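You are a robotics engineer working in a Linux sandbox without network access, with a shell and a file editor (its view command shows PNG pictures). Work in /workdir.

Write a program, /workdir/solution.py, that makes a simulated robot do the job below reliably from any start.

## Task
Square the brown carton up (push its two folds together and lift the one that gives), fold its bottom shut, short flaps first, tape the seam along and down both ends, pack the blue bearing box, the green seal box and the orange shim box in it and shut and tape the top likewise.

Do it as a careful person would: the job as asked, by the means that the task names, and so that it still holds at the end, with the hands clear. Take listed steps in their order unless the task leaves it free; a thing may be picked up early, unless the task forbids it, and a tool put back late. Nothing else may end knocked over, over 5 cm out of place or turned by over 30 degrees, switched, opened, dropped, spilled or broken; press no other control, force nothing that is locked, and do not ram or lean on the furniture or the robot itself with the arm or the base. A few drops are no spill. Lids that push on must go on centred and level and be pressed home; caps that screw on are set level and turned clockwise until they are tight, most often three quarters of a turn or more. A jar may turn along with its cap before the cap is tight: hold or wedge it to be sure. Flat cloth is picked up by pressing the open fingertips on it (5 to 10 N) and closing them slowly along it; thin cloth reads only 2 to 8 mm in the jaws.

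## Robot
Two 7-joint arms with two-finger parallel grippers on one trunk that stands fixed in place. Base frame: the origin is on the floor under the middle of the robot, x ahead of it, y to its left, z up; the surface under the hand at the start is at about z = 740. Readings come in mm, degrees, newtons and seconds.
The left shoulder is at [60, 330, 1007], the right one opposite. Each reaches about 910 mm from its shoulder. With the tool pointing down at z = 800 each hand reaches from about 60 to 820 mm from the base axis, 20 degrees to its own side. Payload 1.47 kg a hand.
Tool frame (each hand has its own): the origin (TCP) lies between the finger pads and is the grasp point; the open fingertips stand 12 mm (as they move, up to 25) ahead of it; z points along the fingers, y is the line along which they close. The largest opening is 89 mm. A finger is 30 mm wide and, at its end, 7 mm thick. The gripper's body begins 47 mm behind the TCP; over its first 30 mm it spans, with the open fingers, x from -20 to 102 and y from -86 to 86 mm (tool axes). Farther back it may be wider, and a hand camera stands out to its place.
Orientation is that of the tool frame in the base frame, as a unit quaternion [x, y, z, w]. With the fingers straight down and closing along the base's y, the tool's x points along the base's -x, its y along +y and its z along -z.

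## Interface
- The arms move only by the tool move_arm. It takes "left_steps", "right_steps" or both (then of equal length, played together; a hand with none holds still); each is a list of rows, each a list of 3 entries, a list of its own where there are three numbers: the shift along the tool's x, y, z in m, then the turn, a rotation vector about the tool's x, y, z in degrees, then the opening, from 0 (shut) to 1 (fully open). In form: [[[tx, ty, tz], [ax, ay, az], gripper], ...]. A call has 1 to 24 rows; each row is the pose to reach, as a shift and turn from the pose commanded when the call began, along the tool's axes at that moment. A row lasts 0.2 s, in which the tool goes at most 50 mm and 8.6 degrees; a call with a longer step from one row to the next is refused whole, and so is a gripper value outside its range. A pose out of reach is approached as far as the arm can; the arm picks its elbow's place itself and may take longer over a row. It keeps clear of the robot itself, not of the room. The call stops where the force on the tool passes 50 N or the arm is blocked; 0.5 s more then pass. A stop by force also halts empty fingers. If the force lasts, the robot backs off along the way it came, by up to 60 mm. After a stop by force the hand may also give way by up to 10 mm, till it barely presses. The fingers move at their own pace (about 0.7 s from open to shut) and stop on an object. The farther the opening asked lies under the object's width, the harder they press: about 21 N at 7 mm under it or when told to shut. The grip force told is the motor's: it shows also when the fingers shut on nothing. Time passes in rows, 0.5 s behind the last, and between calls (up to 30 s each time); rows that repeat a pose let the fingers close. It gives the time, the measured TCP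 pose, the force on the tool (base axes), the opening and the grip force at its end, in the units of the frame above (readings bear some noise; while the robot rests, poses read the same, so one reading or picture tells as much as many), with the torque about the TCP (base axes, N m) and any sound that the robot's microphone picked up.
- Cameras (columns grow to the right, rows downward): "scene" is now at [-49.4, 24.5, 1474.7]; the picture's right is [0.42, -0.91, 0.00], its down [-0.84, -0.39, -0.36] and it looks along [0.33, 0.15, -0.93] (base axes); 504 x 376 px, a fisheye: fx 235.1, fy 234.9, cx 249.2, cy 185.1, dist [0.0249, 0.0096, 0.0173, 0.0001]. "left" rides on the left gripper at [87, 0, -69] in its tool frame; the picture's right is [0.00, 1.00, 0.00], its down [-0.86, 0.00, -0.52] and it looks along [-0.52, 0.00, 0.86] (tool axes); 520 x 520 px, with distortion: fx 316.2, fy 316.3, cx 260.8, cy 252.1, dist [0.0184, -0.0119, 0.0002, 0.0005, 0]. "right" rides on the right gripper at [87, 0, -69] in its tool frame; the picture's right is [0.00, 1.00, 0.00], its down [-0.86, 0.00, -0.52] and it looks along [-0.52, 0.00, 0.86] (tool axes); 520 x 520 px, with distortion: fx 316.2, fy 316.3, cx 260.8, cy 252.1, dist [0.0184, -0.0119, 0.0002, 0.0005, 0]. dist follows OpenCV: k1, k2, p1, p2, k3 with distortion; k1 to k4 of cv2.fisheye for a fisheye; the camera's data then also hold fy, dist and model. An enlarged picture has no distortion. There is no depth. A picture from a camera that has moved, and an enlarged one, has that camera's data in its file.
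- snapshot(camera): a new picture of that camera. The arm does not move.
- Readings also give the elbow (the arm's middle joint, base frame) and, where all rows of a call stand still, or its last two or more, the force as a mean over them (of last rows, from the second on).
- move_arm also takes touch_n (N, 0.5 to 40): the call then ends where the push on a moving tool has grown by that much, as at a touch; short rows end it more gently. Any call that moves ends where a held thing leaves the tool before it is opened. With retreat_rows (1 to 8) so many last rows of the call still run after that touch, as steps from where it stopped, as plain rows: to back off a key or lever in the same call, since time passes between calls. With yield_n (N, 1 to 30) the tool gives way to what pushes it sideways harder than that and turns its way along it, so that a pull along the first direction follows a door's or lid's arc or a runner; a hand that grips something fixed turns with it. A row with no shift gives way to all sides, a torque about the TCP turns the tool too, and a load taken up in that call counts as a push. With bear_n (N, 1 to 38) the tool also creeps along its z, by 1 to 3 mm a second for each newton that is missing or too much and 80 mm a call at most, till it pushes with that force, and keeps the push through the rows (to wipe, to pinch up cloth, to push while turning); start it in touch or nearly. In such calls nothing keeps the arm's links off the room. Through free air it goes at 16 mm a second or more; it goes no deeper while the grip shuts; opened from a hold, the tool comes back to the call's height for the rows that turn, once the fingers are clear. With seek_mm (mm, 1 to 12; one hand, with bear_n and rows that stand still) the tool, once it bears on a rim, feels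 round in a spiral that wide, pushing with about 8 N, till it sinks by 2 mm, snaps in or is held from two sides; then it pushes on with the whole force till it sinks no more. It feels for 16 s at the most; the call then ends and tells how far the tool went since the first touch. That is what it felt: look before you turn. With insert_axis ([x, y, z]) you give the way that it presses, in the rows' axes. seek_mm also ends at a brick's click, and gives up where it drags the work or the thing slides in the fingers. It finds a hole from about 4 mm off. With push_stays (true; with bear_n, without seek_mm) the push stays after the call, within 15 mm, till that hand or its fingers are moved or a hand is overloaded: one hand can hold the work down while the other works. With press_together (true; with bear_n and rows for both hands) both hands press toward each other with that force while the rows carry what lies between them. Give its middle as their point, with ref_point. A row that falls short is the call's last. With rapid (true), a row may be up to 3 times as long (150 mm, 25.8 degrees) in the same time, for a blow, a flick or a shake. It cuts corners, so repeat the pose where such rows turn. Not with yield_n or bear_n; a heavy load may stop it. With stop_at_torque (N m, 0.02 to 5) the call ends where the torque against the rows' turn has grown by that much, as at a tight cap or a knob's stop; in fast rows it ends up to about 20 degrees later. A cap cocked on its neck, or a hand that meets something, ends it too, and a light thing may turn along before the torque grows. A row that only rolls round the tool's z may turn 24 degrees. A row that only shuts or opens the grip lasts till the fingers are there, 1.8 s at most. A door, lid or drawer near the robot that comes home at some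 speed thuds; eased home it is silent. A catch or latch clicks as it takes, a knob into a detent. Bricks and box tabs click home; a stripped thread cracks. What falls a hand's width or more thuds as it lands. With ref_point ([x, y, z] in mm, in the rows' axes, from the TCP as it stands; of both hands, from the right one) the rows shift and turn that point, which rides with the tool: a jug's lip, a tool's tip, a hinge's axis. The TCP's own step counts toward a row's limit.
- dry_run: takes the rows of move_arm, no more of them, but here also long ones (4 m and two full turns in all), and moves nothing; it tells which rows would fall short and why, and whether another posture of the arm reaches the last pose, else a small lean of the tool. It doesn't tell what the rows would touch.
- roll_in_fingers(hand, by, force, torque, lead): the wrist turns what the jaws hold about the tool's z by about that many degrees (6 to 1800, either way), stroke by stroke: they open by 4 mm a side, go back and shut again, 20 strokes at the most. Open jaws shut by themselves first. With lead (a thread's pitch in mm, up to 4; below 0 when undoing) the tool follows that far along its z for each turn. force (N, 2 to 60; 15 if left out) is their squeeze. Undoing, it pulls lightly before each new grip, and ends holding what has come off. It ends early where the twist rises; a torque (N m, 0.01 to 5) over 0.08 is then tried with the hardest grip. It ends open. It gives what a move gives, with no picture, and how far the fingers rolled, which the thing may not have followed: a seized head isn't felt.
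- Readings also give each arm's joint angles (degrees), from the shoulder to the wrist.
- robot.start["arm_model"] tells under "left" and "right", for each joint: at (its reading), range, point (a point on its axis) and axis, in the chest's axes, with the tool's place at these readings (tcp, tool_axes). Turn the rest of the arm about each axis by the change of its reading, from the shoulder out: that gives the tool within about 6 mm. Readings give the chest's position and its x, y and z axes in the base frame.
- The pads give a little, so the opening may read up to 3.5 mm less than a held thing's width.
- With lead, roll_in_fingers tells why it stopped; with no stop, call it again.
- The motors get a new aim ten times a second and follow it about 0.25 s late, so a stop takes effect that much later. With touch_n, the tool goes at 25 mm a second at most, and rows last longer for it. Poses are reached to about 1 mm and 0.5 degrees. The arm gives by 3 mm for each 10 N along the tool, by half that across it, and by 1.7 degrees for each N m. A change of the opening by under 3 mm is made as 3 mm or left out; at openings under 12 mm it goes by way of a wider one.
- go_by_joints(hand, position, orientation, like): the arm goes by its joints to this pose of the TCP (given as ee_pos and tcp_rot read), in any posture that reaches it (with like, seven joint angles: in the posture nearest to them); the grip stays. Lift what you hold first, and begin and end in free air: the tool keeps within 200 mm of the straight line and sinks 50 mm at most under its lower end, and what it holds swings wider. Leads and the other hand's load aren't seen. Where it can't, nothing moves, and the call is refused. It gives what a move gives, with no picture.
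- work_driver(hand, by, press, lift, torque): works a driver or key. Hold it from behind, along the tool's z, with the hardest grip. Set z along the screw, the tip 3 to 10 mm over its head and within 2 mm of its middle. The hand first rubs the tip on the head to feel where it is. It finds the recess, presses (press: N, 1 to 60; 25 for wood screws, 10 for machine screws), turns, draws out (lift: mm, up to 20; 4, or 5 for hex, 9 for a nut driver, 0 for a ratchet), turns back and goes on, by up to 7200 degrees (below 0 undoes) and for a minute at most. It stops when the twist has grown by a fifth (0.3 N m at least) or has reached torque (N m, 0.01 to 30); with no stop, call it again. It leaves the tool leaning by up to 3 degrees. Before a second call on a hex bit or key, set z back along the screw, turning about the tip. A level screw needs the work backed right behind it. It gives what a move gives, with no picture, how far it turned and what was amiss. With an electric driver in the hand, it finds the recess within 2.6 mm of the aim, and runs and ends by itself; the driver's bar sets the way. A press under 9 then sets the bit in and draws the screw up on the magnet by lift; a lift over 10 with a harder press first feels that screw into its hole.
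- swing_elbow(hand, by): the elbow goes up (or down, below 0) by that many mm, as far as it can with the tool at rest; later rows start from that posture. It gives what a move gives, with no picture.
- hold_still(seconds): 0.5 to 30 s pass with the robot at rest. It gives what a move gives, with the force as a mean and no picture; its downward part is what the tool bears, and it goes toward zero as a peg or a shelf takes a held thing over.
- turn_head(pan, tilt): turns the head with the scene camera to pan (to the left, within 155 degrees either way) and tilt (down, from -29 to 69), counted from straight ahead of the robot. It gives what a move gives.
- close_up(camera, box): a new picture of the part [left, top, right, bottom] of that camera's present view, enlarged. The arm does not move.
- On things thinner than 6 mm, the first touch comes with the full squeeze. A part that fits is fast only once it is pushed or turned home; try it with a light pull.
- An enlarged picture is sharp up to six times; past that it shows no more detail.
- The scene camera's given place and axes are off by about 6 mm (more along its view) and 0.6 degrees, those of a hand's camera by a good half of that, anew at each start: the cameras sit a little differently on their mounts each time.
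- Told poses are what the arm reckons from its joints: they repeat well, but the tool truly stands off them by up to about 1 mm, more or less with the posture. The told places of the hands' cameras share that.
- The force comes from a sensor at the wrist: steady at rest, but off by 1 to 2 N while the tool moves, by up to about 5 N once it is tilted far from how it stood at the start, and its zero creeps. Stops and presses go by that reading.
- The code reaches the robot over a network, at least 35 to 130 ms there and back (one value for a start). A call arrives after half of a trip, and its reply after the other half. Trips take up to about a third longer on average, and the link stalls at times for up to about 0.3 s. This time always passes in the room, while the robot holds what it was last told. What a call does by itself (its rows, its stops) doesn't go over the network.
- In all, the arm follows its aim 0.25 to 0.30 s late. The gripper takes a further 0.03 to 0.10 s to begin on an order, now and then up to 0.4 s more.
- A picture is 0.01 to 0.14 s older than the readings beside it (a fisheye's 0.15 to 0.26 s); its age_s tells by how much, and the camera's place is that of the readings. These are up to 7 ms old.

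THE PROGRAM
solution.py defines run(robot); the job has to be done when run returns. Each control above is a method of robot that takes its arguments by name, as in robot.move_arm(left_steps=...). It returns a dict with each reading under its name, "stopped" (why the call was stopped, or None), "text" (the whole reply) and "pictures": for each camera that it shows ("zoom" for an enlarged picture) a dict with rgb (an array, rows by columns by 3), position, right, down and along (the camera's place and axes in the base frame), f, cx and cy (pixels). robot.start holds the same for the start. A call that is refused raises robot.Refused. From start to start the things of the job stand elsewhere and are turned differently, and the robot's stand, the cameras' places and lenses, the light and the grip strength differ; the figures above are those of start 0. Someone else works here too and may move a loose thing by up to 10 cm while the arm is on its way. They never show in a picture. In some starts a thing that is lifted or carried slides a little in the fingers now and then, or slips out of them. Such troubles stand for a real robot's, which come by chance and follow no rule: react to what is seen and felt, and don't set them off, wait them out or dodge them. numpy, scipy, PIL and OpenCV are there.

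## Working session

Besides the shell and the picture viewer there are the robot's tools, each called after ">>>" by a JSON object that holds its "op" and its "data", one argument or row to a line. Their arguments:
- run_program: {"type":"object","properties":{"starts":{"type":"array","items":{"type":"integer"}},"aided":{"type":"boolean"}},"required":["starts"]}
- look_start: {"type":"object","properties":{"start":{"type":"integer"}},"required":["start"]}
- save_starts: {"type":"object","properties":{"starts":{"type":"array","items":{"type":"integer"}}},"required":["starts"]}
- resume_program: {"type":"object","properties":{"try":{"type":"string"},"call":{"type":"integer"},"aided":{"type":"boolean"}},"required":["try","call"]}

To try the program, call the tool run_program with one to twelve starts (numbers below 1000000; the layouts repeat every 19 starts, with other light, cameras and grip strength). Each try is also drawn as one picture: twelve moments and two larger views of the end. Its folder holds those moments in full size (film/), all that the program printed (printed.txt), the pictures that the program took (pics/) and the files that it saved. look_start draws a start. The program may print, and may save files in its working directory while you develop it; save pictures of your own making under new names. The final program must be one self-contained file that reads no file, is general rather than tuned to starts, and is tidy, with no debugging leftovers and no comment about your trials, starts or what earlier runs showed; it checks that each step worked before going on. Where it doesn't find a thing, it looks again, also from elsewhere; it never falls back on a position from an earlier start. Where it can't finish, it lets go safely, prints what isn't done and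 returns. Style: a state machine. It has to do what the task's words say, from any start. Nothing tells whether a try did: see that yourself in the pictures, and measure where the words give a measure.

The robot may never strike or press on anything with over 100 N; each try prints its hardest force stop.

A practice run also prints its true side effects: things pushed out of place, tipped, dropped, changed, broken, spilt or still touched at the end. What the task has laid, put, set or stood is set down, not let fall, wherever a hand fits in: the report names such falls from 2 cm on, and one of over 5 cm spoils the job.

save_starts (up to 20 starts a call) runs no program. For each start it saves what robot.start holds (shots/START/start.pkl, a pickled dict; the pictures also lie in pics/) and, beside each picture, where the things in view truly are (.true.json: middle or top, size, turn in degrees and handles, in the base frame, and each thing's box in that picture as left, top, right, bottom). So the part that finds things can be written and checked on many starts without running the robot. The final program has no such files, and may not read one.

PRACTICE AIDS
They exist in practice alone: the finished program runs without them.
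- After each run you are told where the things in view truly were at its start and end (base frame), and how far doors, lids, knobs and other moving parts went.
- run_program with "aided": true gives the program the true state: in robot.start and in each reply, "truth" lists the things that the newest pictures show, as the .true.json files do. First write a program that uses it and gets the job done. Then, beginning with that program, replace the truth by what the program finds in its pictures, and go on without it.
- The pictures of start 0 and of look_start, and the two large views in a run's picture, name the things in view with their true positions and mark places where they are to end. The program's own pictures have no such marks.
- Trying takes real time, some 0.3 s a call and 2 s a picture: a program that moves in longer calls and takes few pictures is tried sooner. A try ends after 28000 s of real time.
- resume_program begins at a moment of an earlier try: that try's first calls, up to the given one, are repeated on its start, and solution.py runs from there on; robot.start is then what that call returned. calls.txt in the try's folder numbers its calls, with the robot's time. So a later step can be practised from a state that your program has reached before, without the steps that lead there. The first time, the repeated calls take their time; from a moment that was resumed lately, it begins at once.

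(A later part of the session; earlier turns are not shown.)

>>> {"op": "run_program", "data": {
  "starts": [200,201,202,203,204,205,206,207,208,209]
}}

```text
start 200: the program ran to its end; ended at 829 s after 386 calls; force stops 0; side effects: none; picture: runs/066_start200/film.png
truly, at the start (base frame, mm): blue bearing box middle [468.0, 260.0, 758.0], turned -16.0 degrees; brown carton inside top [625.0, 14.0, 818.0], turned -175.0 degrees; green seal box middle [560.0, 262.0, 750.0], turned -2.0 degrees; orange shim box middle [446.0, 172.0, 752.0], turned -180.0 degrees; brown carton right wall middle [444.0, -44.0, 744.0], turned to 2.0 degrees (shut 90.0, open 0.0); brown carton right top flap middle [452.0, -126.0, 744.0], turned to -0.0 degrees (shut 90.0, open 0.0); brown carton back wall middle [480.0, -41.0, 751.0], turned to 178.0 degrees (shut 90.0, open 0.0); brown carton back top flap middle [487.0, -127.0, 751.0], turned to 0.0 degrees (shut 90.0, open 0.0); brown carton back bottom flap middle [472.0, 45.0, 751.0], turned to 0.0 degrees (shut 90.0, open 0.0); brown carton right bottom flap middle [438.0, 39.0, 744.0], turned to -0.0 degrees (shut 90.0, open 0.0); brown carton front bottom flap middle [622.0, 58.0, 742.0], turned to 0.0 degrees (shut 90.0, open 0.0); brown carton left bottom flap middle [657.0, 57.0, 748.0], turned to 0.0 degrees (shut 90.0, open 0.0); brown carton front top flap middle [636.0, -114.0, 742.0], turned to 0.0 degrees (shut 90.0, open 0.0); brown carton left wall middle [664.0, -25.0, 748.0], turned to 2.0 degrees (shut 90.0, open 0.0); brown carton left top flap middle [671.0, -107.0, 748.0], turned to 0.0 degrees (shut 90.0, open 0.0)
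truly, at the end (base frame, mm): brown carton middle [559.0, 8.0, 790.0], turned -60.0 degrees; blue bearing box middle [519.0, -22.0, 763.0], turned -21.0 degrees; brown carton inside top [492.0, -30.0, 748.0], turned -60.0 degrees; green seal box middle [449.0, 4.0, 757.0], turned -21.0 degrees; orange shim box middle [502.0, -97.0, 759.0], turned -105.0 degrees; brown carton left top flap middle [456.0, 33.0, 834.0], turned to 90.4 degrees (shut 90.0, open 0.0); brown carton left wall middle [436.0, 65.0, 790.0], turned to 89.2 degrees (shut 90.0, open 0.0); brown carton front top flap middle [526.0, -11.0, 838.0], turned to 90.3 degrees (shut 90.0, open 0.0); brown carton back top flap middle [460.0, -52.0, 838.0], turned to 90.1 degrees (shut 90.0, open 0.0); red tape gun middle [564.0, -450.0, 769.0], turned 10.0 degrees; brown carton left bottom flap middle [456.0, 33.0, 745.0], turned to 89.7 degrees (shut 90.0, open 0.0)
truly, parts that move: brown carton right wall turns from 90 (shut) to 0 (open) degrees: 2 at the start, 2 to 134.8 on the way, 89.2 at the end; brown carton right top flap turns from 90 (shut) to 0 (open) degrees: -0 at the start, -0.2 to 144.9 on the way, 90 at the end; brown carton back wall turns from 90 (shut) to 0 (open) degrees: 178 at the start, 45.2 to 178 on the way, 90.8 at the end; brown carton back top flap turns from 90 (shut) to 0 (open) degrees: 0 at the start, -0.2 to 90.3 on the way, 90.1 at the end; brown carton back bottom flap turns from 90 (shut) to 0 (open) degrees: 0 at the start, 0 to 90.4 on the way, 90 at the end; brown carton right bottom flap turns from 90 (shut) to 0 (open) degrees: -0 at the start, -0.2 to 149.6 on the way, 89.7 at the end; brown carton front bottom flap turns from 90 (shut) to 0 (open) degrees: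 0 at the start, 0 to 90.4 on the way, 90 at the end; brown carton left bottom flap turns from 90 (shut) to 0 (open) degrees: 0 at the start, 0 to 150.2 on the way, 89.7 at the end
Done: the carton is packed and taped.

start 201: the program ran to its end; ended at 822 s after 382 calls; force stops 0; side effects: none; picture: runs/066_start201/film.png
truly, at the start (base frame, mm): brown carton middle [541.0, -38.0, 742.0], turned -111.0 degrees; blue bearing box middle [706.0, 132.0, 758.0], turned -129.0 degrees; brown carton inside top [501.0, -23.0, 818.0], turned -111.0 degrees; green seal box middle [577.0, 288.0, 750.0], turned -122.0 degrees; orange shim box middle [529.0, 139.0, 752.0], turned 140.0 degrees; brown carton back bottom flap middle [406.0, -147.0, 751.0], turned to 0.0 degrees (shut 90.0, open 0.0); brown carton back wall middle [487.0, -178.0, 751.0], turned to 178.0 degrees (shut 90.0, open 0.0); brown carton back top flap middle [568.0, -208.0, 751.0], turned to 0.0 degrees (shut 90.0, open 0.0); brown carton front bottom flap middle [460.0, -7.0, 742.0], turned to 0.0 degrees (shut 90.0, open 0.0); brown carton left bottom flap middle [476.0, 25.0, 748.0], turned to 0.0 degrees (shut 90.0, open 0.0); brown carton left wall middle [553.0, -5.0, 748.0], turned to 2.0 degrees (shut 90.0, open 0.0); brown carton front top flap middle [621.0, -68.0, 742.0], turned to 0.0 degrees (shut 90.0, open 0.0); brown carton left top flap middle [630.0, -34.0, 748.0], turned to 0.0 degrees (shut 90.0, open 0.0)
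truly, at the end (base frame, mm): brown carton middle [559.0, 7.0, 790.0], turned -59.0 degrees; blue bearing box middle [519.0, -21.0, 763.0], turned -110.0 degrees; brown carton inside top [493.0, -32.0, 748.0], turned -59.0 degrees; green seal box middle [446.0, 6.0, 757.0], turned 161.0 degrees; orange shim box middle [501.0, -98.0, 759.0], turned 76.0 degrees; brown carton left top flap middle [456.0, 31.0, 833.0], turned to 91.5 degrees (shut 90.0, open 0.0); brown carton left wall middle [436.0, 63.0, 790.0], turned to 89.2 degrees (shut 90.0, open 0.0); brown carton front top flap middle [526.0, -13.0, 838.0], turned to 90.3 degrees (shut 90.0, open 0.0); brown carton back top flap middle [461.0, -54.0, 838.0], turned to 90.1 degrees (shut 90.0, open 0.0); brown carton left bottom flap middle [456.0, 31.0, 745.0], turned to 89.7 degrees (shut 90.0, open 0.0)
truly, parts that move: brown carton back bottom flap turns from 90 (shut) to 0 (open) degrees: 0 at the start, 0 to 90.4 on the way, 90 at the end; brown carton back wall turns from 90 (shut) to 0 (open) degrees: 178 at the start, 45.6 to 178 on the way, 90.8 at the end; brown carton back top flap turns from 90 (shut) to 0 (open) degrees: 0 at the start, 0 to 90.3 on the way, 90.1 at the end; brown carton front bottom flap turns from 90 (shut) to 0 (open) degrees: 0 at the start, 0 to 90.3 on the way, 90 at the end; brown carton left bottom flap turns from 90 (shut) to 0 (open) degrees: 0 at the start, 0 to 147.5 on the way, 89.7 at the end; brown carton left wall turns from 90 (shut) to 0 (open) degrees: 2 at the start, 2 to 134.4 on the way, 89.2 at the end; brown carton front top flap turns from 90 (shut) to 0 (open) degrees: 0 at the start, 0 to 90.3 on the way, 90.3 at the end; brown carton left top flap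 turns from 90 (shut) to 0 (open) degrees: 0 at the start, 0 to 150.7 on the way, 91.5 at the end
Done: the carton is packed and taped.

start 202: the program ran to its end; ended at 888 s after 419 calls; force stops 0; side effects: none; picture: runs/066_start202/film.png
truly, at the start (base frame, mm): brown carton middle [534.0, -51.0, 742.0], turned -95.0 degrees; blue bearing box middle [511.0, 130.0, 758.0], turned 89.0 degrees; brown carton inside top [492.0, -48.0, 818.0], turned -95.0 degrees; green seal box middle [433.0, 217.0, 750.0], turned 10.0 degrees; orange shim box middle [718.0, 233.0, 752.0], turned 6.0 degrees; brown carton back bottom flap middle [435.0, -193.0, 751.0], turned to 0.0 degrees (shut 90.0, open 0.0); brown carton back wall middle [521.0, -201.0, 751.0], turned to 178.0 degrees (shut 90.0, open 0.0); brown carton front bottom flap middle [448.0, -44.0, 742.0], turned to 0.0 degrees (shut 90.0, open 0.0); brown carton left bottom flap middle [455.0, -9.0, 748.0], turned to 0.0 degrees (shut 90.0, open 0.0); brown carton back top flap middle [607.0, -208.0, 751.0], turned to 0.0 degrees (shut 90.0, open 0.0); brown carton left wall middle [537.0, -17.0, 748.0], turned to 2.0 degrees (shut 90.0, open 0.0); brown carton front top flap middle [620.0, -59.0, 742.0], turned to 0.0 degrees (shut 90.0, open 0.0); brown carton left top flap middle [620.0, -24.0, 748.0], turned to 0.0 degrees (shut 90.0, open 0.0); red tape gun middle [617.0, -420.0, 769.0], turned -11.0 degrees
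truly, at the end (base frame, mm): brown carton middle [559.0, 8.0, 790.0], turned -59.0 degrees; brown carton left top flap middle [455.0, 31.0, 833.0], turned to 91.5 degrees (shut 90.0, open 0.0); brown carton left wall middle [435.0, 64.0, 790.0], turned to 89.5 degrees (shut 90.0, open 0.0); brown carton front top flap middle [526.0, -11.0, 838.0], turned to 90.3 degrees (shut 90.0, open 0.0); brown carton back top flap middle [460.0, -52.0, 838.0], turned to 90.1 degrees (shut 90.0, open 0.0); red tape gun middle [616.0, -420.0, 769.0], turned -11.0 degrees
truly, parts that move: brown carton back bottom flap turns from 90 (shut) to 0 (open) degrees: 0 at the start, 0 to 90.4 on the way, 90 at the end; brown carton back wall turns from 90 (shut) to 0 (open) degrees: 178 at the start, 45 to 178 on the way, 90.5 at the end; brown carton front bottom flap turns from 90 (shut) to 0 (open) degrees: 0 at the start, 0 to 90.4 on the way, 90 at the end; brown carton left bottom flap turns from 90 (shut) to 0 (open) degrees: 0 at the start, 0 to 149.5 on the way, 89.7 at the end; brown carton back top flap turns from 90 (shut) to 0 (open) degrees: 0 at the start, 0 to 90.3 on the way, 90.1 at the end; brown carton left wall turns from 90 (shut) to 0 (open) degrees: 2 at the start, 2 to 135 on the way, 89.5 at the end; brown carton front top flap turns from 90 (shut) to 0 (open) degrees: 0 at the start, -0.5 to 90.4 on the way, 90.3 at the end; brown carton left top flap turns from 90 (shut) to 0 (open) degrees: 0 at the start, 0 to 150.8 on the way, 91.5 at the end
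pack: the fingers did not close on the blue box
lay_gun_down: what the right hand held has slipped out
Done: the carton is packed and taped.

start 203: the program ran to its end; ended at 965 s after 460 calls; force stops 0; side effects: none; picture: runs/066_start203/film.png
truly, at the start (base frame, mm): brown carton middle [370.0, -40.0, 742.0], turned -67.0 degrees; blue bearing box middle [626.0, 182.0, 758.0], turned 3.0 degrees; brown carton inside top [331.0, -57.0, 818.0], turned -67.0 degrees; green seal box middle [427.0, 187.0, 750.0], turned -26.0 degrees; orange shim box middle [548.0, 94.0, 752.0], turned 20.0 degrees; brown carton back wall middle [429.0, -178.0, 751.0], turned to 178.0 degrees (shut 90.0, open 0.0); brown carton back top flap middle [509.0, -143.0, 751.0], turned to 0.0 degrees (shut 90.0, open 0.0); brown carton back bottom flap middle [350.0, -212.0, 751.0], turned to 0.0 degrees (shut 90.0, open 0.0); brown carton front top flap middle [449.0, -6.0, 742.0], turned to 0.0 degrees (shut 90.0, open 0.0); brown carton left wall middle [356.0, -8.0, 748.0], turned to 2.0 degrees (shut 90.0, open 0.0); brown carton front bottom flap middle [291.0, -74.0, 742.0], turned to 0.0 degrees (shut 90.0, open 0.0); brown carton left top flap middle [432.0, 25.0, 748.0], turned to 0.0 degrees (shut 90.0, open 0.0); brown carton left bottom flap middle [280.0, -41.0, 748.0], turned to 0.0 degrees (shut 90.0, open 0.0); red tape gun middle [440.0, -404.0, 769.0], turned 5.0 degrees; carton leaflet middle [847.0, -160.0, 873.0], turned -82.0 degrees
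truly, at the end (base frame, mm): brown carton middle [557.0, 11.0, 790.0], turned -59.0 degrees; brown carton left top flap middle [453.0, 34.0, 833.0], turned to 91.4 degrees (shut 90.0, open 0.0); brown carton left wall middle [433.0, 66.0, 790.0], turned to 89.8 degrees (shut 90.0, open 0.0); red tape gun middle [441.0, -403.0, 769.0], turned 5.0 degrees; brown carton front top flap middle [524.0, -9.0, 838.0], turned to 90.3 degrees (shut 90.0, open 0.0); brown carton back top flap middle [458.0, -50.0, 838.0], turned to 90.1 degrees (shut 90.0, open 0.0)
truly, parts that move: brown carton back wall turns from 90 (shut) to 0 (open) degrees: 178 at the start, 45.8 to 178 on the way, 90.2 at the end; brown carton back top flap turns from 90 (shut) to 0 (open) degrees: 0 at the start, 0 to 90.3 on the way, 90.1 at the end; brown carton back bottom flap turns from 90 (shut) to 0 (open) degrees: 0 at the start, 0 to 90.5 on the way, 90 at the end; brown carton front top flap turns from 90 (shut) to 0 (open) degrees: 0 at the start, -0.1 to 90.4 on the way, 90.3 at the end; brown carton left wall turns from 90 (shut) to 0 (open) degrees: 2 at the start, 2 to 134.2 on the way, 89.8 at the end; brown carton front bottom flap turns from 90 (shut) to 0 (open) degrees: 0 at the start, 0 to 90.4 on the way, 90 at the end; brown carton left top flap turns from 90 (shut) to 0 (open) degrees: 0 at the start, 0 to 150.7 on the way, 91.4 at the end; brown carton left bottom flap turns from 90 (shut) to 0 (open) degrees: 0 at the start, 0 to 150.2 on the way, 89.7 at the end
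clear: the fingers did not close on the green box
lift_gun: what the right hand held has slipped out
Done: the carton is packed and taped.

start 204: the program ran to its end; ended at 895 s after 423 calls; force stops 0; side effects: none; picture: runs/066_start204/film.png
truly, at the start (base frame, mm): brown carton middle [520.0, -17.0, 742.0], turned -88.0 degrees; blue bearing box middle [411.0, 273.0, 758.0], turned 81.0 degrees; brown carton inside top [478.0, -19.0, 818.0], turned -88.0 degrees; green seal box middle [598.0, 271.0, 750.0], turned 84.0 degrees; orange shim box middle [378.0, 175.0, 752.0], turned 175.0 degrees; brown carton back bottom flap middle [440.0, -171.0, 751.0], turned to 0.0 degrees (shut 90.0, open 0.0); brown carton back wall middle [526.0, -167.0, 751.0], turned to 178.0 degrees (shut 90.0, open 0.0); brown carton front bottom flap middle [433.0, -21.0, 742.0], turned to 0.0 degrees (shut 90.0, open 0.0); brown carton left bottom flap middle [436.0, 14.0, 748.0], turned to 0.0 degrees (shut 90.0, open 0.0); brown carton left wall middle [518.0, 18.0, 748.0], turned to 2.0 degrees (shut 90.0, open 0.0); brown carton back top flap middle [612.0, -164.0, 751.0], turned to 0.0 degrees (shut 90.0, open 0.0); brown carton front top flap middle [606.0, -14.0, 742.0], turned to 0.0 degrees (shut 90.0, open 0.0); brown carton left top flap middle [601.0, 21.0, 748.0], turned to 0.0 degrees (shut 90.0, open 0.0); carton leaflet middle [822.0, -24.0, 873.0], turned -75.0 degrees; red tape gun middle [534.0, -492.0, 769.0], turned 1.0 degrees
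truly, at the end (base frame, mm): brown carton middle [557.0, 11.0, 790.0], turned -60.0 degrees; brown carton left top flap middle [454.0, 35.0, 833.0], turned to 91.4 degrees (shut 90.0, open 0.0); brown carton left wall middle [434.0, 68.0, 790.0], turned to 89.6 degrees (shut 90.0, open 0.0); brown carton front top flap middle [524.0, -8.0, 838.0], turned to 90.3 degrees (shut 90.0, open 0.0); brown carton back top flap middle [458.0, -48.0, 838.0], turned to 90.2 degrees (shut 90.0, open 0.0); red tape gun middle [535.0, -492.0, 769.0], turned 2.0 degrees
truly, parts that move: brown carton back bottom flap turns from 90 (shut) to 0 (open) degrees: 0 at the start, 0 to 90.4 on the way, 90 at the end; brown carton back wall turns from 90 (shut) to 0 (open) degrees: 178 at the start, 45.6 to 178 on the way, 90.4 at the end; brown carton front bottom flap turns from 90 (shut) to 0 (open) degrees: 0 at the start, 0 to 90.4 on the way, 90 at the end; brown carton left bottom flap turns from 90 (shut) to 0 (open) degrees: 0 at the start, 0 to 151.2 on the way, 89.7 at the end; brown carton left wall turns from 90 (shut) to 0 (open) degrees: 2 at the start, 2 to 134.4 on the way, 89.6 at the end; brown carton back top flap turns from 90 (shut) to 0 (open) degrees: 0 at the start, -0.4 to 90.3 on the way, 90.2 at the end; brown carton front top flap turns from 90 (shut) to 0 (open) degrees: 0 at the start, -0.2 to 90.3 on the way, 90.3 at the end; brown carton left top flap turns from 90 (shut) to 0 (open) degrees: 0 at the start, 0 to 150.7 on the way, 91.4 at the end
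lift_gun: what the right hand held has slipped out
Done: the carton is packed and taped.

start 205: the program ran to its end; ended at 852 s after 397 calls; force stops 0; side effects: none; picture: runs/066_start205/film.png
truly, at the start (base frame, mm): brown carton middle [377.0, -39.0, 742.0], turned -58.0 degrees; blue bearing box middle [345.0, 159.0, 758.0], turned -159.0 degrees; brown carton inside top [341.0, -61.0, 818.0], turned -58.0 degrees; green seal box middle [335.0, 287.0, 750.0], turned -83.0 degrees; orange shim box middle [518.0, 276.0, 752.0], turned -87.0 degrees; brown carton back wall middle [456.0, -166.0, 751.0], turned to 178.0 degrees (shut 90.0, open 0.0); brown carton back top flap middle [530.0, -121.0, 751.0], turned to 0.0 degrees (shut 90.0, open 0.0); brown carton back bottom flap middle [383.0, -212.0, 751.0], turned to 0.0 degrees (shut 90.0, open 0.0); brown carton left wall middle [358.0, -9.0, 748.0], turned to 2.0 degrees (shut 90.0, open 0.0); brown carton front top flap middle [450.0, 6.0, 742.0], turned to 0.0 degrees (shut 90.0, open 0.0); brown carton front bottom flap middle [304.0, -85.0, 742.0], turned to 0.0 degrees (shut 90.0, open 0.0); brown carton left top flap middle [428.0, 34.0, 748.0], turned to 0.0 degrees (shut 90.0, open 0.0); brown carton left bottom flap middle [289.0, -53.0, 748.0], turned to 0.0 degrees (shut 90.0, open 0.0); carton leaflet middle [725.0, -113.0, 873.0], turned -90.0 degrees; red tape gun middle [446.0, -420.0, 769.0], turned 8.0 degrees
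truly, at the end (base frame, mm): brown carton middle [541.0, 7.0, 790.0], turned -59.0 degrees; blue bearing box middle [500.0, -19.0, 765.0], turned 69.0 degrees; brown carton inside top [475.0, -32.0, 748.0], turned -59.0 degrees; green seal box middle [428.0, 9.0, 757.0], turned 160.0 degrees; orange shim box middle [481.0, -97.0, 759.0], turned -104.0 degrees; brown carton left top flap middle [438.0, 31.0, 833.0], turned to 91.5 degrees (shut 90.0, open 0.0); brown carton left wall middle [418.0, 64.0, 790.0], turned to 89.7 degrees (shut 90.0, open 0.0); red tape gun middle [446.0, -418.0, 769.0], turned 8.0 degrees; brown carton front top flap middle [508.0, -12.0, 838.0], turned to 90.3 degrees (shut 90.0, open 0.0); brown carton back top flap middle [442.0, -52.0, 838.0], turned to 90.0 degrees (shut 90.0, open 0.0); brown carton left bottom flap middle [438.0, 31.0, 745.0], turned to 89.7 degrees (shut 90.0, open 0.0); brown carton right top flap middle [513.0, -96.0, 834.0], turned to 90.0 degrees (shut 90.0, open 0.0)
truly, parts that move: brown carton back wall turns from 90 (shut) to 0 (open) degrees: 178 at the start, 45.5 to 178 on the way, 90.3 at the end; brown carton back top flap turns from 90 (shut) to 0 (open) degrees: 0 at the start, 0 to 90.3 on the way, 90 at the end; brown carton back bottom flap turns from 90 (shut) to 0 (open) degrees: 0 at the start, 0 to 90.4 on the way, 90 at the end; brown carton left wall turns from 90 (shut) to 0 (open) degrees: 2 at the start, 2 to 134.5 on the way, 89.7 at the end; brown carton front top flap turns from 90 (shut) to 0 (open) degrees: 0 at the start, -0.3 to 90.4 on the way, 90.3 at the end; brown carton front bottom flap turns from 90 (shut) to 0 (open) degrees: 0 at the start, 0 to 90.4 on the way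, 90 at the end; brown carton left top flap turns from 90 (shut) to 0 (open) degrees: 0 at the start, 0 to 150.7 on the way, 91.5 at the end; brown carton left bottom flap turns from 90 (shut) to 0 (open) degrees: 0 at the start, 0 to 149.9 on the way, 89.7 at the end
Done: the carton is packed and taped.

start 206: the program ran to its end; ended at 1021 s after 512 calls; force stops 0; side effects: none; picture: runs/066_start206/film.png
truly, at the start (base frame, mm): brown carton middle [569.0, -44.0, 742.0], turned -105.0 degrees; blue bearing box middle [480.0, 201.0, 758.0], turned -86.0 degrees; brown carton inside top [528.0, -33.0, 818.0], turned -105.0 degrees; green seal box middle [657.0, 290.0, 750.0], turned 38.0 degrees; orange shim box middle [753.0, 139.0, 752.0], turned -90.0 degrees; brown carton back bottom flap middle [447.0, -166.0, 751.0], turned to 0.0 degrees (shut 90.0, open 0.0); brown carton back wall middle [530.0, -188.0, 751.0], turned to 178.0 degrees (shut 90.0, open 0.0); brown carton front bottom flap middle [486.0, -21.0, 742.0], turned to 0.0 degrees (shut 90.0, open 0.0); brown carton back top flap middle [614.0, -211.0, 751.0], turned to 0.0 degrees (shut 90.0, open 0.0); brown carton left bottom flap middle [499.0, 12.0, 748.0], turned to 0.0 degrees (shut 90.0, open 0.0); brown carton left wall middle [578.0, -10.0, 748.0], turned to 2.0 degrees (shut 90.0, open 0.0); brown carton front top flap middle [652.0, -66.0, 742.0], turned to 0.0 degrees (shut 90.0, open 0.0); brown carton left top flap middle [658.0, -31.0, 748.0], turned to 0.0 degrees (shut 90.0, open 0.0); red tape gun middle [571.0, -428.0, 769.0], turned 35.0 degrees
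truly, at the end (base frame, mm): brown carton middle [558.0, 7.0, 790.0], turned -60.0 degrees; brown carton left top flap middle [455.0, 32.0, 833.0], turned to 91.4 degrees (shut 90.0, open 0.0); brown carton left wall middle [435.0, 65.0, 790.0], turned to 89.7 degrees (shut 90.0, open 0.0); brown carton front top flap middle [525.0, -12.0, 838.0], turned to 90.4 degrees (shut 90.0, open 0.0); brown carton back top flap middle [459.0, -52.0, 838.0], turned to 90.2 degrees (shut 90.0, open 0.0); red tape gun middle [572.0, -427.0, 769.0], turned 35.0 degrees
truly, parts that move: brown carton back bottom flap turns from 90 (shut) to 0 (open) degrees: 0 at the start, 0 to 90.4 on the way, 90 at the end; brown carton back wall turns from 90 (shut) to 0 (open) degrees: 178 at the start, 45 to 178 on the way, 90.3 at the end; brown carton front bottom flap turns from 90 (shut) to 0 (open) degrees: 0 at the start, 0 to 90.4 on the way, 90 at the end; brown carton back top flap turns from 90 (shut) to 0 (open) degrees: 0 at the start, -0.7 to 90.4 on the way, 90.2 at the end; brown carton left bottom flap turns from 90 (shut) to 0 (open) degrees: 0 at the start, 0 to 150.6 on the way, 89.7 at the end; brown carton left wall turns from 90 (shut) to 0 (open) degrees: 2 at the start, 2 to 135 on the way, 89.7 at the end; brown carton front top flap turns from 90 (shut) to 0 (open) degrees: 0 at the start, -0.1 to 90.4 on the way, 90.4 at the end; brown carton left top flap turns from 90 (shut) to 0 (open) degrees: 0 at the start, 0 to 150.7 on the way, 91.4 at the end
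lift_gun: what the right hand held has slipped out
lay_gun_down: what the right hand held has slipped out
pack: what the left hand held has slipped out
Done: the carton is packed and taped.

start 207: the program ran to its end; ended at 1022 s after 478 calls; force stops 0; side effects: none; picture: runs/066_start207/film.png
truly, at the start (base frame, mm): brown carton middle [602.0, -97.0, 742.0], turned -73.0 degrees; blue bearing box middle [409.0, 40.0, 758.0], turned 16.0 degrees; brown carton inside top [562.0, -109.0, 818.0], turned -73.0 degrees; green seal box middle [515.0, 238.0, 750.0], turned -113.0 degrees; orange shim box middle [510.0, 135.0, 752.0], turned -170.0 degrees; brown carton back bottom flap middle [562.0, -266.0, 751.0], turned to 0.0 degrees (shut 90.0, open 0.0); brown carton back wall middle [645.0, -241.0, 751.0], turned to 178.0 degrees (shut 90.0, open 0.0); red tape gun middle [628.0, -457.0, 769.0], turned 0.0 degrees; brown carton back top flap middle [728.0, -216.0, 751.0], turned to 0.0 degrees (shut 90.0, open 0.0); brown carton front bottom flap middle [519.0, -122.0, 742.0], turned to 0.0 degrees (shut 90.0, open 0.0); brown carton left bottom flap middle [513.0, -87.0, 748.0], turned to 0.0 degrees (shut 90.0, open 0.0); brown carton left wall middle [592.0, -64.0, 748.0], turned to 2.0 degrees (shut 90.0, open 0.0); brown carton front top flap middle [685.0, -72.0, 742.0], turned to 0.0 degrees (shut 90.0, open 0.0); brown carton left top flap middle [671.0, -40.0, 748.0], turned to 0.0 degrees (shut 90.0, open 0.0); carton leaflet middle [872.0, 9.0, 873.0], turned -78.0 degrees
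truly, at the end (base frame, mm): brown carton middle [556.0, 12.0, 790.0], turned -60.0 degrees; brown carton left top flap middle [454.0, 36.0, 833.0], turned to 91.4 degrees (shut 90.0, open 0.0); brown carton left wall middle [434.0, 69.0, 790.0], turned to 88.9 degrees (shut 90.0, open 0.0); brown carton front top flap middle [523.0, -7.0, 838.0], turned to 90.3 degrees (shut 90.0, open 0.0); brown carton back top flap middle [457.0, -48.0, 838.0], turned to 90.1 degrees (shut 90.0, open 0.0); red tape gun middle [628.0, -456.0, 769.0], turned 0.0 degrees
truly, parts that move: brown carton back bottom flap turns from 90 (shut) to 0 (open) degrees: 0 at the start, 0 to 90.4 on the way, 90 at the end; brown carton back wall turns from 90 (shut) to 0 (open) degrees: 178 at the start, 45.3 to 178 on the way, 91.1 at the end; brown carton back top flap turns from 90 (shut) to 0 (open) degrees: 0 at the start, -0.5 to 90.3 on the way, 90.1 at the end; brown carton front bottom flap turns from 90 (shut) to 0 (open) degrees: 0 at the start, 0 to 90.4 on the way, 90 at the end; brown carton left bottom flap turns from 90 (shut) to 0 (open) degrees: 0 at the start, 0 to 149.4 on the way, 89.7 at the end; brown carton left wall turns from 90 (shut) to 0 (open) degrees: 2 at the start, 2 to 134.7 on the way, 88.9 at the end; brown carton front top flap turns from 90 (shut) to 0 (open) degrees: 0 at the start, 0 to 90.4 on the way, 90.3 at the end; brown carton left top flap turns from 90 (shut) to 0 (open) degrees: 0 at the start, 0 to 150.7 on the way, 91.4 at the end
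lay_gun_down: what the right hand held has slipped out
lift_gun: what the right hand held has slipped out
Done: the carton is packed and taped.

start 208: the program ran to its end; ended at 1165 s after 548 calls; force stops 0; side effects: none; picture: runs/066_start208/film.png
truly, at the start (base frame, mm): brown carton middle [441.0, -46.0, 742.0], turned -80.0 degrees; blue bearing box middle [606.0, 235.0, 758.0], turned 142.0 degrees; brown carton inside top [399.0, -54.0, 818.0], turned -80.0 degrees; green seal box middle [475.0, 188.0, 750.0], turned -46.0 degrees; orange shim box middle [737.0, 124.0, 752.0], turned -136.0 degrees; brown carton back wall middle [468.0, -193.0, 751.0], turned to 178.0 degrees (shut 90.0, open 0.0); brown carton back bottom flap middle [383.0, -209.0, 751.0], turned to 0.0 degrees (shut 90.0, open 0.0); brown carton back top flap middle [553.0, -178.0, 751.0], turned to 0.0 degrees (shut 90.0, open 0.0); brown carton front bottom flap middle [356.0, -61.0, 742.0], turned to 0.0 degrees (shut 90.0, open 0.0); brown carton left wall middle [434.0, -11.0, 748.0], turned to 2.0 degrees (shut 90.0, open 0.0); brown carton left bottom flap middle [353.0, -26.0, 748.0], turned to 0.0 degrees (shut 90.0, open 0.0); brown carton front top flap middle [526.0, -30.0, 742.0], turned to 0.0 degrees (shut 90.0, open 0.0); brown carton left top flap middle [515.0, 3.0, 748.0], turned to 0.0 degrees (shut 90.0, open 0.0)
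truly, at the end (base frame, mm): brown carton middle [557.0, 11.0, 790.0], turned -60.0 degrees; brown carton left top flap middle [455.0, 35.0, 833.0], turned to 91.4 degrees (shut 90.0, open 0.0); brown carton left wall middle [435.0, 67.0, 790.0], turned to 89.1 degrees (shut 90.0, open 0.0); brown carton front top flap middle [524.0, -9.0, 838.0], turned to 90.3 degrees (shut 90.0, open 0.0); brown carton back top flap middle [459.0, -50.0, 838.0], turned to 90.1 degrees (shut 90.0, open 0.0); red tape gun middle [615.0, -490.0, 769.0], turned 17.0 degrees
truly, parts that move: brown carton back wall turns from 90 (shut) to 0 (open) degrees: 178 at the start, 45.4 to 178 on the way, 90.9 at the end; brown carton back bottom flap turns from 90 (shut) to 0 (open) degrees: 0 at the start, 0 to 90.4 on the way, 90 at the end; brown carton back top flap turns from 90 (shut) to 0 (open) degrees: 0 at the start, -0.1 to 90.3 on the way, 90.1 at the end; brown carton front bottom flap turns from 90 (shut) to 0 (open) degrees: 0 at the start, 0 to 90.4 on the way, 90 at the end; brown carton left wall turns from 90 (shut) to 0 (open) degrees: 2 at the start, 2 to 134.6 on the way, 89.1 at the end; brown carton left bottom flap turns from 90 (shut) to 0 (open) degrees: 0 at the start, 0 to 151.3 on the way, 89.7 at the end; brown carton front top flap turns from 90 (shut) to 0 (open) degrees: 0 at the start, 0 to 90.4 on the way, 90.3 at the end; brown carton left top flap turns from 90 (shut) to 0 (open) degrees: 0 at the start, 0 to 150.6 on the way, 91.4 at the end
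lift_gun: what the right hand held has slipped out
pack: what the left hand held has slipped out
pack: the fingers did not close on the orange box
lift_gun: what the right hand held has slipped out
Done: the carton is packed and taped.

start 209: the program ran to its end; ended at 864 s after 401 calls; force stops 0; side effects: none; picture: runs/066_start209/film.png
truly, at the start (base frame, mm): brown carton middle [600.0, -51.0, 742.0], turned -120.0 degrees; blue bearing box middle [419.0, 307.0, 758.0], turned -114.0 degrees; brown carton inside top [564.0, -30.0, 818.0], turned -120.0 degrees; green seal box middle [444.0, 88.0, 750.0], turned 119.0 degrees; orange shim box middle [585.0, 159.0, 752.0], turned -59.0 degrees; brown carton back bottom flap middle [451.0, -137.0, 751.0], turned to 0.0 degrees (shut 90.0, open 0.0); brown carton right bottom flap middle [437.0, -170.0, 744.0], turned to -0.0 degrees (shut 90.0, open 0.0); brown carton back wall middle [526.0, -181.0, 751.0], turned to 178.0 degrees (shut 90.0, open 0.0); brown carton front bottom flap middle [526.0, -8.0, 742.0], turned to 0.0 degrees (shut 90.0, open 0.0); brown carton back top flap middle [600.0, -224.0, 751.0], turned to 0.0 degrees (shut 90.0, open 0.0); brown carton left bottom flap middle [546.0, 21.0, 748.0], turned to 0.0 degrees (shut 90.0, open 0.0); brown carton left wall middle [618.0, -20.0, 748.0], turned to 2.0 degrees (shut 90.0, open 0.0); brown carton front top flap middle [675.0, -94.0, 742.0], turned to 0.0 degrees (shut 90.0, open 0.0); brown carton left top flap middle [689.0, -61.0, 748.0], turned to 0.0 degrees (shut 90.0, open 0.0); red tape gun middle [505.0, -498.0, 769.0], turned 15.0 degrees
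truly, at the end (base frame, mm): brown carton middle [559.0, 8.0, 790.0], turned -59.0 degrees; blue bearing box middle [520.0, -19.0, 763.0], turned -111.0 degrees; brown carton inside top [493.0, -32.0, 748.0], turned -59.0 degrees; green seal box middle [450.0, 6.0, 757.0], turned -19.0 degrees; orange shim box middle [503.0, -96.0, 759.0], turned -103.0 degrees; brown carton left top flap middle [456.0, 31.0, 833.0], turned to 91.4 degrees (shut 90.0, open 0.0); brown carton left wall middle [436.0, 63.0, 790.0], turned to 89.5 degrees (shut 90.0, open 0.0); brown carton front top flap middle [526.0, -12.0, 838.0], turned to 90.3 degrees (shut 90.0, open 0.0); red tape gun middle [505.0, -497.0, 769.0], turned 14.0 degrees; brown carton back top flap middle [461.0, -53.0, 838.0], turned to 90.1 degrees (shut 90.0, open 0.0); brown carton left bottom flap middle [456.0, 31.0, 745.0], turned to 89.7 degrees (shut 90.0, open 0.0)
truly, parts that move: brown carton back bottom flap turns from 90 (shut) to 0 (open) degrees: 0 at the start, 0 to 90.3 on the way, 90 at the end; brown carton right bottom flap turns from 90 (shut) to 0 (open) degrees: -0 at the start, -0 to 148.3 on the way, 89.7 at the end; brown carton back wall turns from 90 (shut) to 0 (open) degrees: 178 at the start, 45.3 to 178 on the way, 90.5 at the end; brown carton front bottom flap turns from 90 (shut) to 0 (open) degrees: 0 at the start, 0 to 90.3 on the way, 90 at the end; brown carton back top flap turns from 90 (shut) to 0 (open) degrees: 0 at the start, -0.6 to 90.3 on the way, 90.1 at the end; brown carton left bottom flap turns from 90 (shut) to 0 (open) degrees: 0 at the start, 0 to 150.6 on the way, 89.7 at the end; brown carton left wall turns from 90 (shut) to 0 (open) degrees: 2 at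 the start, 2 to 134.7 on the way, 89.5 at the end; brown carton front top flap turns from 90 (shut) to 0 (open) degrees: 0 at the start, 0 to 90.4 on the way, 90.3 at the end
Done: the carton is packed and taped.
```

```bash
cd /workdir; python3 dev/verify.py 066
```

```text
(no output)
```

View /tmp/t.png

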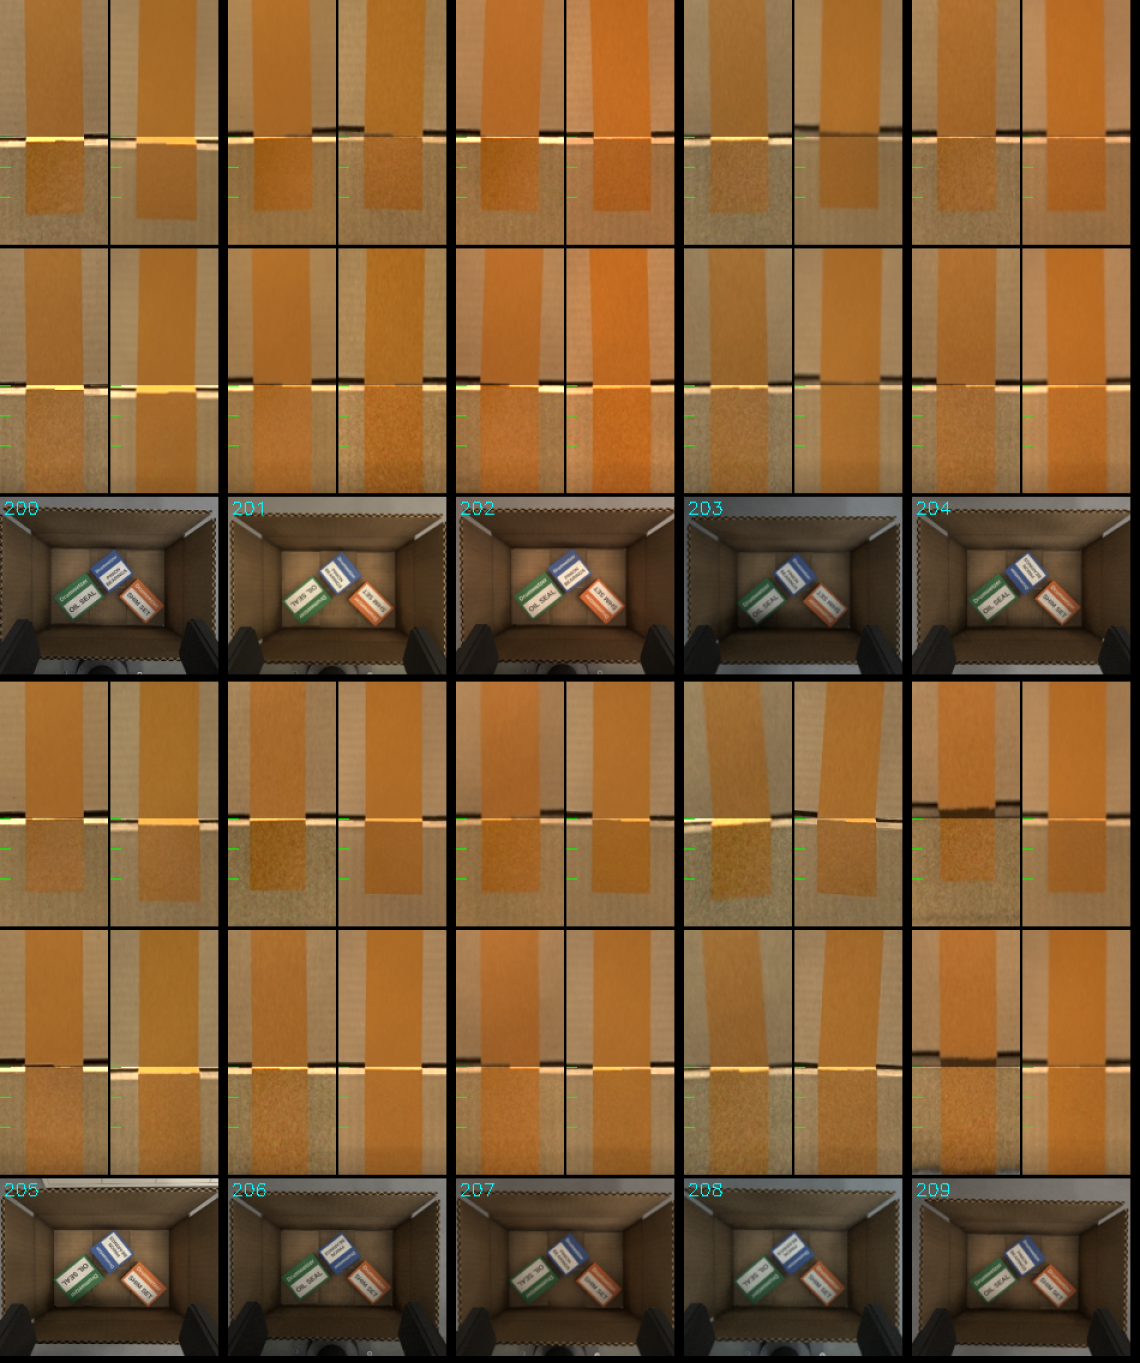

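```bash
cd /workdir; head -c 1200 runs/066_start204/calls.txt; echo; for s in 202 203 204 206 207 208; do echo == $s; grep -n -i -B2 -A1 "left the tool\|thud" runs/066_start$s/calls.txt | cut -c1-200 | head -24; done
```

```text
1 1.3 s turn_head
2 1.4 s snapshot
3 5.7 s go_by_joints
4 9.3 s go_by_joints
5 9.4 s close_up
6 9.9 s close_up
7 10.4 s close_up
8 10.6 s close_up
9 10.8 s close_up
10 11.0 s close_up
11 13.1 s move_arm
12 13.2 s snapshot
13 13.4 s snapshot
14 15.7 s move_arm
15 15.8 s snapshot
16 17.5 s move_arm
17 19.6 s move_arm
18 22.0 s move_arm
19 23.8 s move_arm
20 27.1 s move_arm
21 28.9 s move_arm
22 31.5 s move_arm
23 33.6 s move_arm
24 33.7 s snapshot
25 36.0 s go_by_joints
26 37.4 s move_arm
27 37.5 s snapshot
28 39.0 s move_arm
29 41.5 s move_arm
30 43.1 s move_arm
31 45.8 s move_arm
32 47.2 s move_arm
33 48.9 s move_arm
34 50.3 s move_arm
35 50.4 s snapshot
36 51.8 s move_arm
37 55.5 s go_by_joints
38 58.8 s move_arm
39 58.9 s snapshot
40 59.0 s snapshot
41 60.7 s move_arm
42 62.0 s move_arm
43 64.5 s move_arm
44 66.2 s move_arm
45 68.2 s move_arm
46 69.3 s move_arm
47 70.2 s move_arm
48 72.4 s move_arm
49 73.8 s move_arm
50 73.9 s snapshot
51 74.1 s snapshot
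52 75.3 s move_arm
53 76.5 s move_arm
54 79.6 s move_arm
55 80.4 s move_arm
56 82.9 s move_arm
57 86.1 s move_arm
58 88.4 s move_arm
59 92.6 s move_arm
60 96.8 s move_arm
61 101.8 s move_arm
62 103.4 s move_arm
63 107.1 s move_ar
== 202
== 203
== 204
== 206
== 207
== 208
```

```bash
cd /workdir; for r in 066_start202 066_start203 066_start204 066_start206 066_start207 066_start208 063_start199; do echo == $r; python3 - $r <<'E'
import sys
L=[l.split() for l in open(f'runs/{sys.argv[1]}/calls.txt')]
for i,l in enumerate(L):
    if l[-1]=='swing_elbow':
        print(l[0],' '.join('%s%.1f'%(L[j][-1][:2],float(L[j][1])-float(L[j-1][1])) for j in range(i,i+8)))
        k=next((j for j in range(i+8,len(L)) if L[j][-1]!='move_arm'),None)
        if k-i>25: print('      end',L[k][0],' '.join('%s%.1f'%(L[j][-1][:2],float(L[j][1])-float(L[j-1][1])) for j in range(k-5,k+7)))
E
done
```

```text
== 066_start202
125 sw0.9 mo3.5 mo3.2 go1.6 go1.4 sn0.1 mo1.9 mo1.8
      end 172 mo4.3 mo3.3 mo2.4 mo1.9 mo2.7 sn0.0 sn0.2 go1.6 go2.2 mo6.6 mo1.1 mo2.6
336 sw0.9 mo3.3 mo3.3 go1.5 go1.6 sn0.1 mo1.9 mo2.1
      end 384 mo1.7 mo4.0 mo2.4 mo1.7 mo0.8 go1.6 go4.3 mo1.0 cl0.1 mo3.9 sn0.1 mo2.8
== 066_start203
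150 sw0.8 mo3.2 mo3.2 go1.8 sn0.1 mo1.9 mo1.8 mo1.2
      end 195 mo1.9 mo3.4 mo1.8 mo1.6 mo3.7 go1.1 mo3.5 mo3.2 mo1.6 mo1.8 mo2.7 sn0.0
345 sw0.9 mo3.3 mo3.8 mo1.4 mo1.2 go3.2 go4.8 mo1.0
393 sw0.9 mo3.2 mo3.2 go1.4 go1.3 sn0.0 mo1.8 mo2.0
      end 443 mo3.4 mo3.2 mo1.5 mo1.8 mo3.4 sn0.0 sn0.1 mo1.4 go3.1 go4.6 sn0.1 mo2.7
== 066_start204
122 sw0.9 mo3.3 mo3.4 go1.7 go1.7 sn0.1 mo1.9 mo2.0
      end 167 mo2.0 mo3.9 mo1.8 mo2.4 mo3.8 go1.2 mo4.2 mo4.0 mo1.7 mo1.8 mo3.5 sn0.1
319 sw0.9 mo3.2 mo2.2 mo1.5 mo1.4 go3.3 go4.3 mo1.1
354 sw0.9 mo3.5 mo3.2 go2.3 go1.4 sn0.1 mo2.0 mo2.1
      end 405 mo3.6 mo3.3 mo1.7 mo1.8 mo2.6 sn0.1 sn0.2 mo1.4 go3.0 go3.9 sn0.1 mo2.8
== 066_start206
112 sw0.9 mo3.3 mo2.3 mo1.9 mo0.7 go3.3 go4.2 mo1.0
169 sw0.9 mo3.3 mo3.3 go1.6 go1.5 sn0.0 mo1.8 mo2.0
      end 212 mo2.0 mo3.6 mo1.8 mo1.5 mo4.1 go4.4 mo2.4 cl0.1 mo7.6 sn0.1 mo5.8 mo2.0
441 sw0.9 mo3.3 mo3.2 go1.4 go1.2 sn0.1 mo1.9 mo1.8
      end 491 mo4.1 mo3.4 mo3.4 mo1.7 mo1.8 go2.3 mo2.4 sn0.1 sn0.1 mo2.0 go3.1 go3.8
== 066_start207
133 sw0.9 mo3.5 mo3.3 go1.4 go1.4 sn0.1 mo1.9 mo1.8
      end 176 mo1.8 mo1.2 mo1.0 mo1.5 mo3.8 go1.1 mo2.6 mo1.7 mo0.8 go4.1 mo2.4 cl0.1
352 sw1.0 mo3.2 mo2.7 mo1.5 mo1.2 go3.2 go4.2 mo1.0
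411 sw0.9 mo3.4 mo3.2 go1.5 go1.3 sn0.1 mo1.9 mo1.8
      end 460 mo4.2 mo3.2 mo2.4 mo1.9 mo2.7 sn0.1 sn0.1 mo1.4 mo3.8 go3.9 sn0.1 mo2.7
== 066_start208
125 sw1.0 mo2.9 mo1.5 mo1.5 mo2.1 go3.2 go2.5 mo1.0
172 sw1.0 mo3.3 mo3.2 go1.8 go1.6 sn0.1 mo2.0 mo1.9
      end 217 mo3.7 mo3.2 mo2.5 mo1.8 mo2.7 sn0.1 sn0.2 go1.7 go2.1 mo6.8 mo1.0 mo2.1
435 sw1.0 mo3.4 mo3.2 mo1.5 mo1.2 go3.3 go4.1 mo1.6
482 sw1.0 mo3.3 mo3.2 go1.6 go2.1 sn0.2 mo1.9 mo1.8
      end 529 mo4.2 mo3.3 mo2.6 mo1.9 mo2.8 sn0.2 sn0.1 mo1.4 go3.1 go3.8 sn0.2 mo1.7
== 063_start199
126 sw1.0 mo3.2 mo3.7 mo1.4 mo0.8 go3.2 go3.8 mo1.0
173 sw0.9 mo3.4 mo3.2 go1.5 go1.4 sn0.1 mo1.9 mo2.1
      end 217 mo2.0 mo1.0 mo1.6 mo1.6 mo3.6 go4.7 mo3.5 mo3.2 mo1.6 mo1.8 mo1.6 go3.0
253 sw1.0 mo3.5 mo3.2 go1.5 go1.4 sn0.1 mo1.8 mo1.8
      end 301 mo2.0 mo1.2 mo1.0 mo1.4 mo4.0 go1.9 go3.0 mo3.4 mo3.4 mo2.8 mo1.8 mo2.8
453 sw0.9 mo3.3 mo3.3 go1.3 go1.3 sn0.1 mo1.8 mo2.0
      end 507 mo3.4 mo3.2 mo1.9 mo1.8 mo2.8 sn0.0 sn0.1 mo1.3 go3.0 go3.8 sn0.1 mo2.6
```

```bash
cd /workdir; grep -l "left hand held has slipped" runs/*/printed.txt | grep -v "runs/059\|runs/06[01]" | while read f; do d=$(dirname $f); echo $d $(grep -c "left hand held has slipped" $f) $(grep -c INJECT $d/log.txt 2>/dev/null); if [ -f $d/log.txt ]; then grep -B2 "TROUBLE what the left" $d/log.txt | cut -c1-140; fi; done
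```

```text
runs/050_start12 1 0
232     mo l(735,234,773) F(0,0,0) w48 q(5,56,6,65,-6,60,17)   
233     mo l(700,239,941) F(0,0,1) w40 q(4,37,6,69,-4,74,16)  stopped in row 7 (left hand): the held thing left the tool; the comman 
233 TROUBLE what the left hand held has slipped out
runs/050_start15 1 0
416     mo l(624,228,783) F(1,0,0) w56 q(4,33,6,103,-5,44,14)   
417     mo l(624,228,940) F(0,0,0) w48 q(4,21,7,94,-3,65,12)  stopped in row 7 (left hand): the held thing left the tool; the comman thud
417 TROUBLE what the left hand held has slipped out
runs/050_start16 1 0
198     mo l(673,300,768) F(1,0,2) w57 q(4,42,-2,91,2,47,40)   
199     mo l(592,173,965) F(0,0,0) w50 q(11,16,6,97,-2,67,18)  stopped in row 13 (left hand): the held thing left the tool; the comma thud
199 TROUBLE what the left hand held has slipped out
runs/050_start17 2 0
29     mo l(510,135,773) F(0,0,0) w48 q(15,22,8,124,-5,35,36)   
30     mo l(552,165,820) F(0,0,0) w40 q(11,21,8,116,-4,44,27)  stopped in row 5 (left hand): the held thing left the tool; the comman 
30 TROUBLE what the left hand held has slipped out
--
272     mo l(575,196,965) F(0,0,-3) w56 q(12,12,3,102,-1,66,-32)   
273     mo l(547,83,964) F(0,0,0) w48 q(16,15,12,99,-4,66,-62)  stopped in row 6 (left hand): the held thing left the tool; the comman thud
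273 TROUBLE what the left hand held has slipped out
runs/050_start4 1 0
198     mo l(540,199,966) F(0,-1,0) w57 q(15,6,0,111,0,64,59)   
199     mo l(525,144,966) F(-1,0,0) w50 q(17,6,5,110,0,64,38)  stopped in row 4 (left hand): the held thing left the tool; the comman thud
199 TROUBLE what the left hand held has slipped out
runs/050_start7 1 0
29     mo l(553,125,784) F(0,0,0) w56 q(16,27,7,113,-5,40,35)   
30     mo l(550,231,799) F(0,0,0) w49 q(6,20,6,121,-3,40,13)  stopped in row 9 (left hand): the held thing left the tool; the comman 
30 TROUBLE what the left hand held has slipped out
runs/053_start54 1 0
311     mo l(578,240,773) F(0,0,1) w48 q(3,27,7,116,-5,38,14)   
312     mo l(560,181,965) F(0,-1,1) w40 q(7,10,10,105,-2,65,27)  stopped in row 10 (left hand): the held thing left the tool; the comma thud
312 TROUBLE what the left hand held has slipped out
runs/053_start55 1 0
43     mo l(441,163,772) F(0,0,0) w48 q(15,11,8,140,-3,28,28)   
44     mo l(543,195,819) F(0,0,0) w40 q(10,18,6,121,-2,42,18)  stopped in row 7 (left hand): the held thing left the tool; the comman 
44 TROUBLE what the left hand held has slipped out
runs/054_start10 1 2
43     mo l(532,123,767) F(-1,0,0) w70 q(29,26,-5,118,4,36,101)   
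44     mo l(540,232,814) F(0,0,0) w62 q(15,17,-4,123,2,41,54)  stopped in row 8 (left hand): the held thing left the tool; the comman 
44 TROUBLE what the left hand held has slipped out
runs/055_start17 1 6
57     mo l(410,39,784) F(2,0,2) w56 q(30,15,10,132,-4,32,59)   
58     mo l(487,160,828) F(0,0,0) w48 q(18,10,4,130,-1,40,32)  stopped in row 9 (left hand): the held thing left the tool; the comman 
58 TROUBLE what the left hand held has slipped out
runs/063_start193 1
runs/066_start206 1
runs/066_start208 1
```

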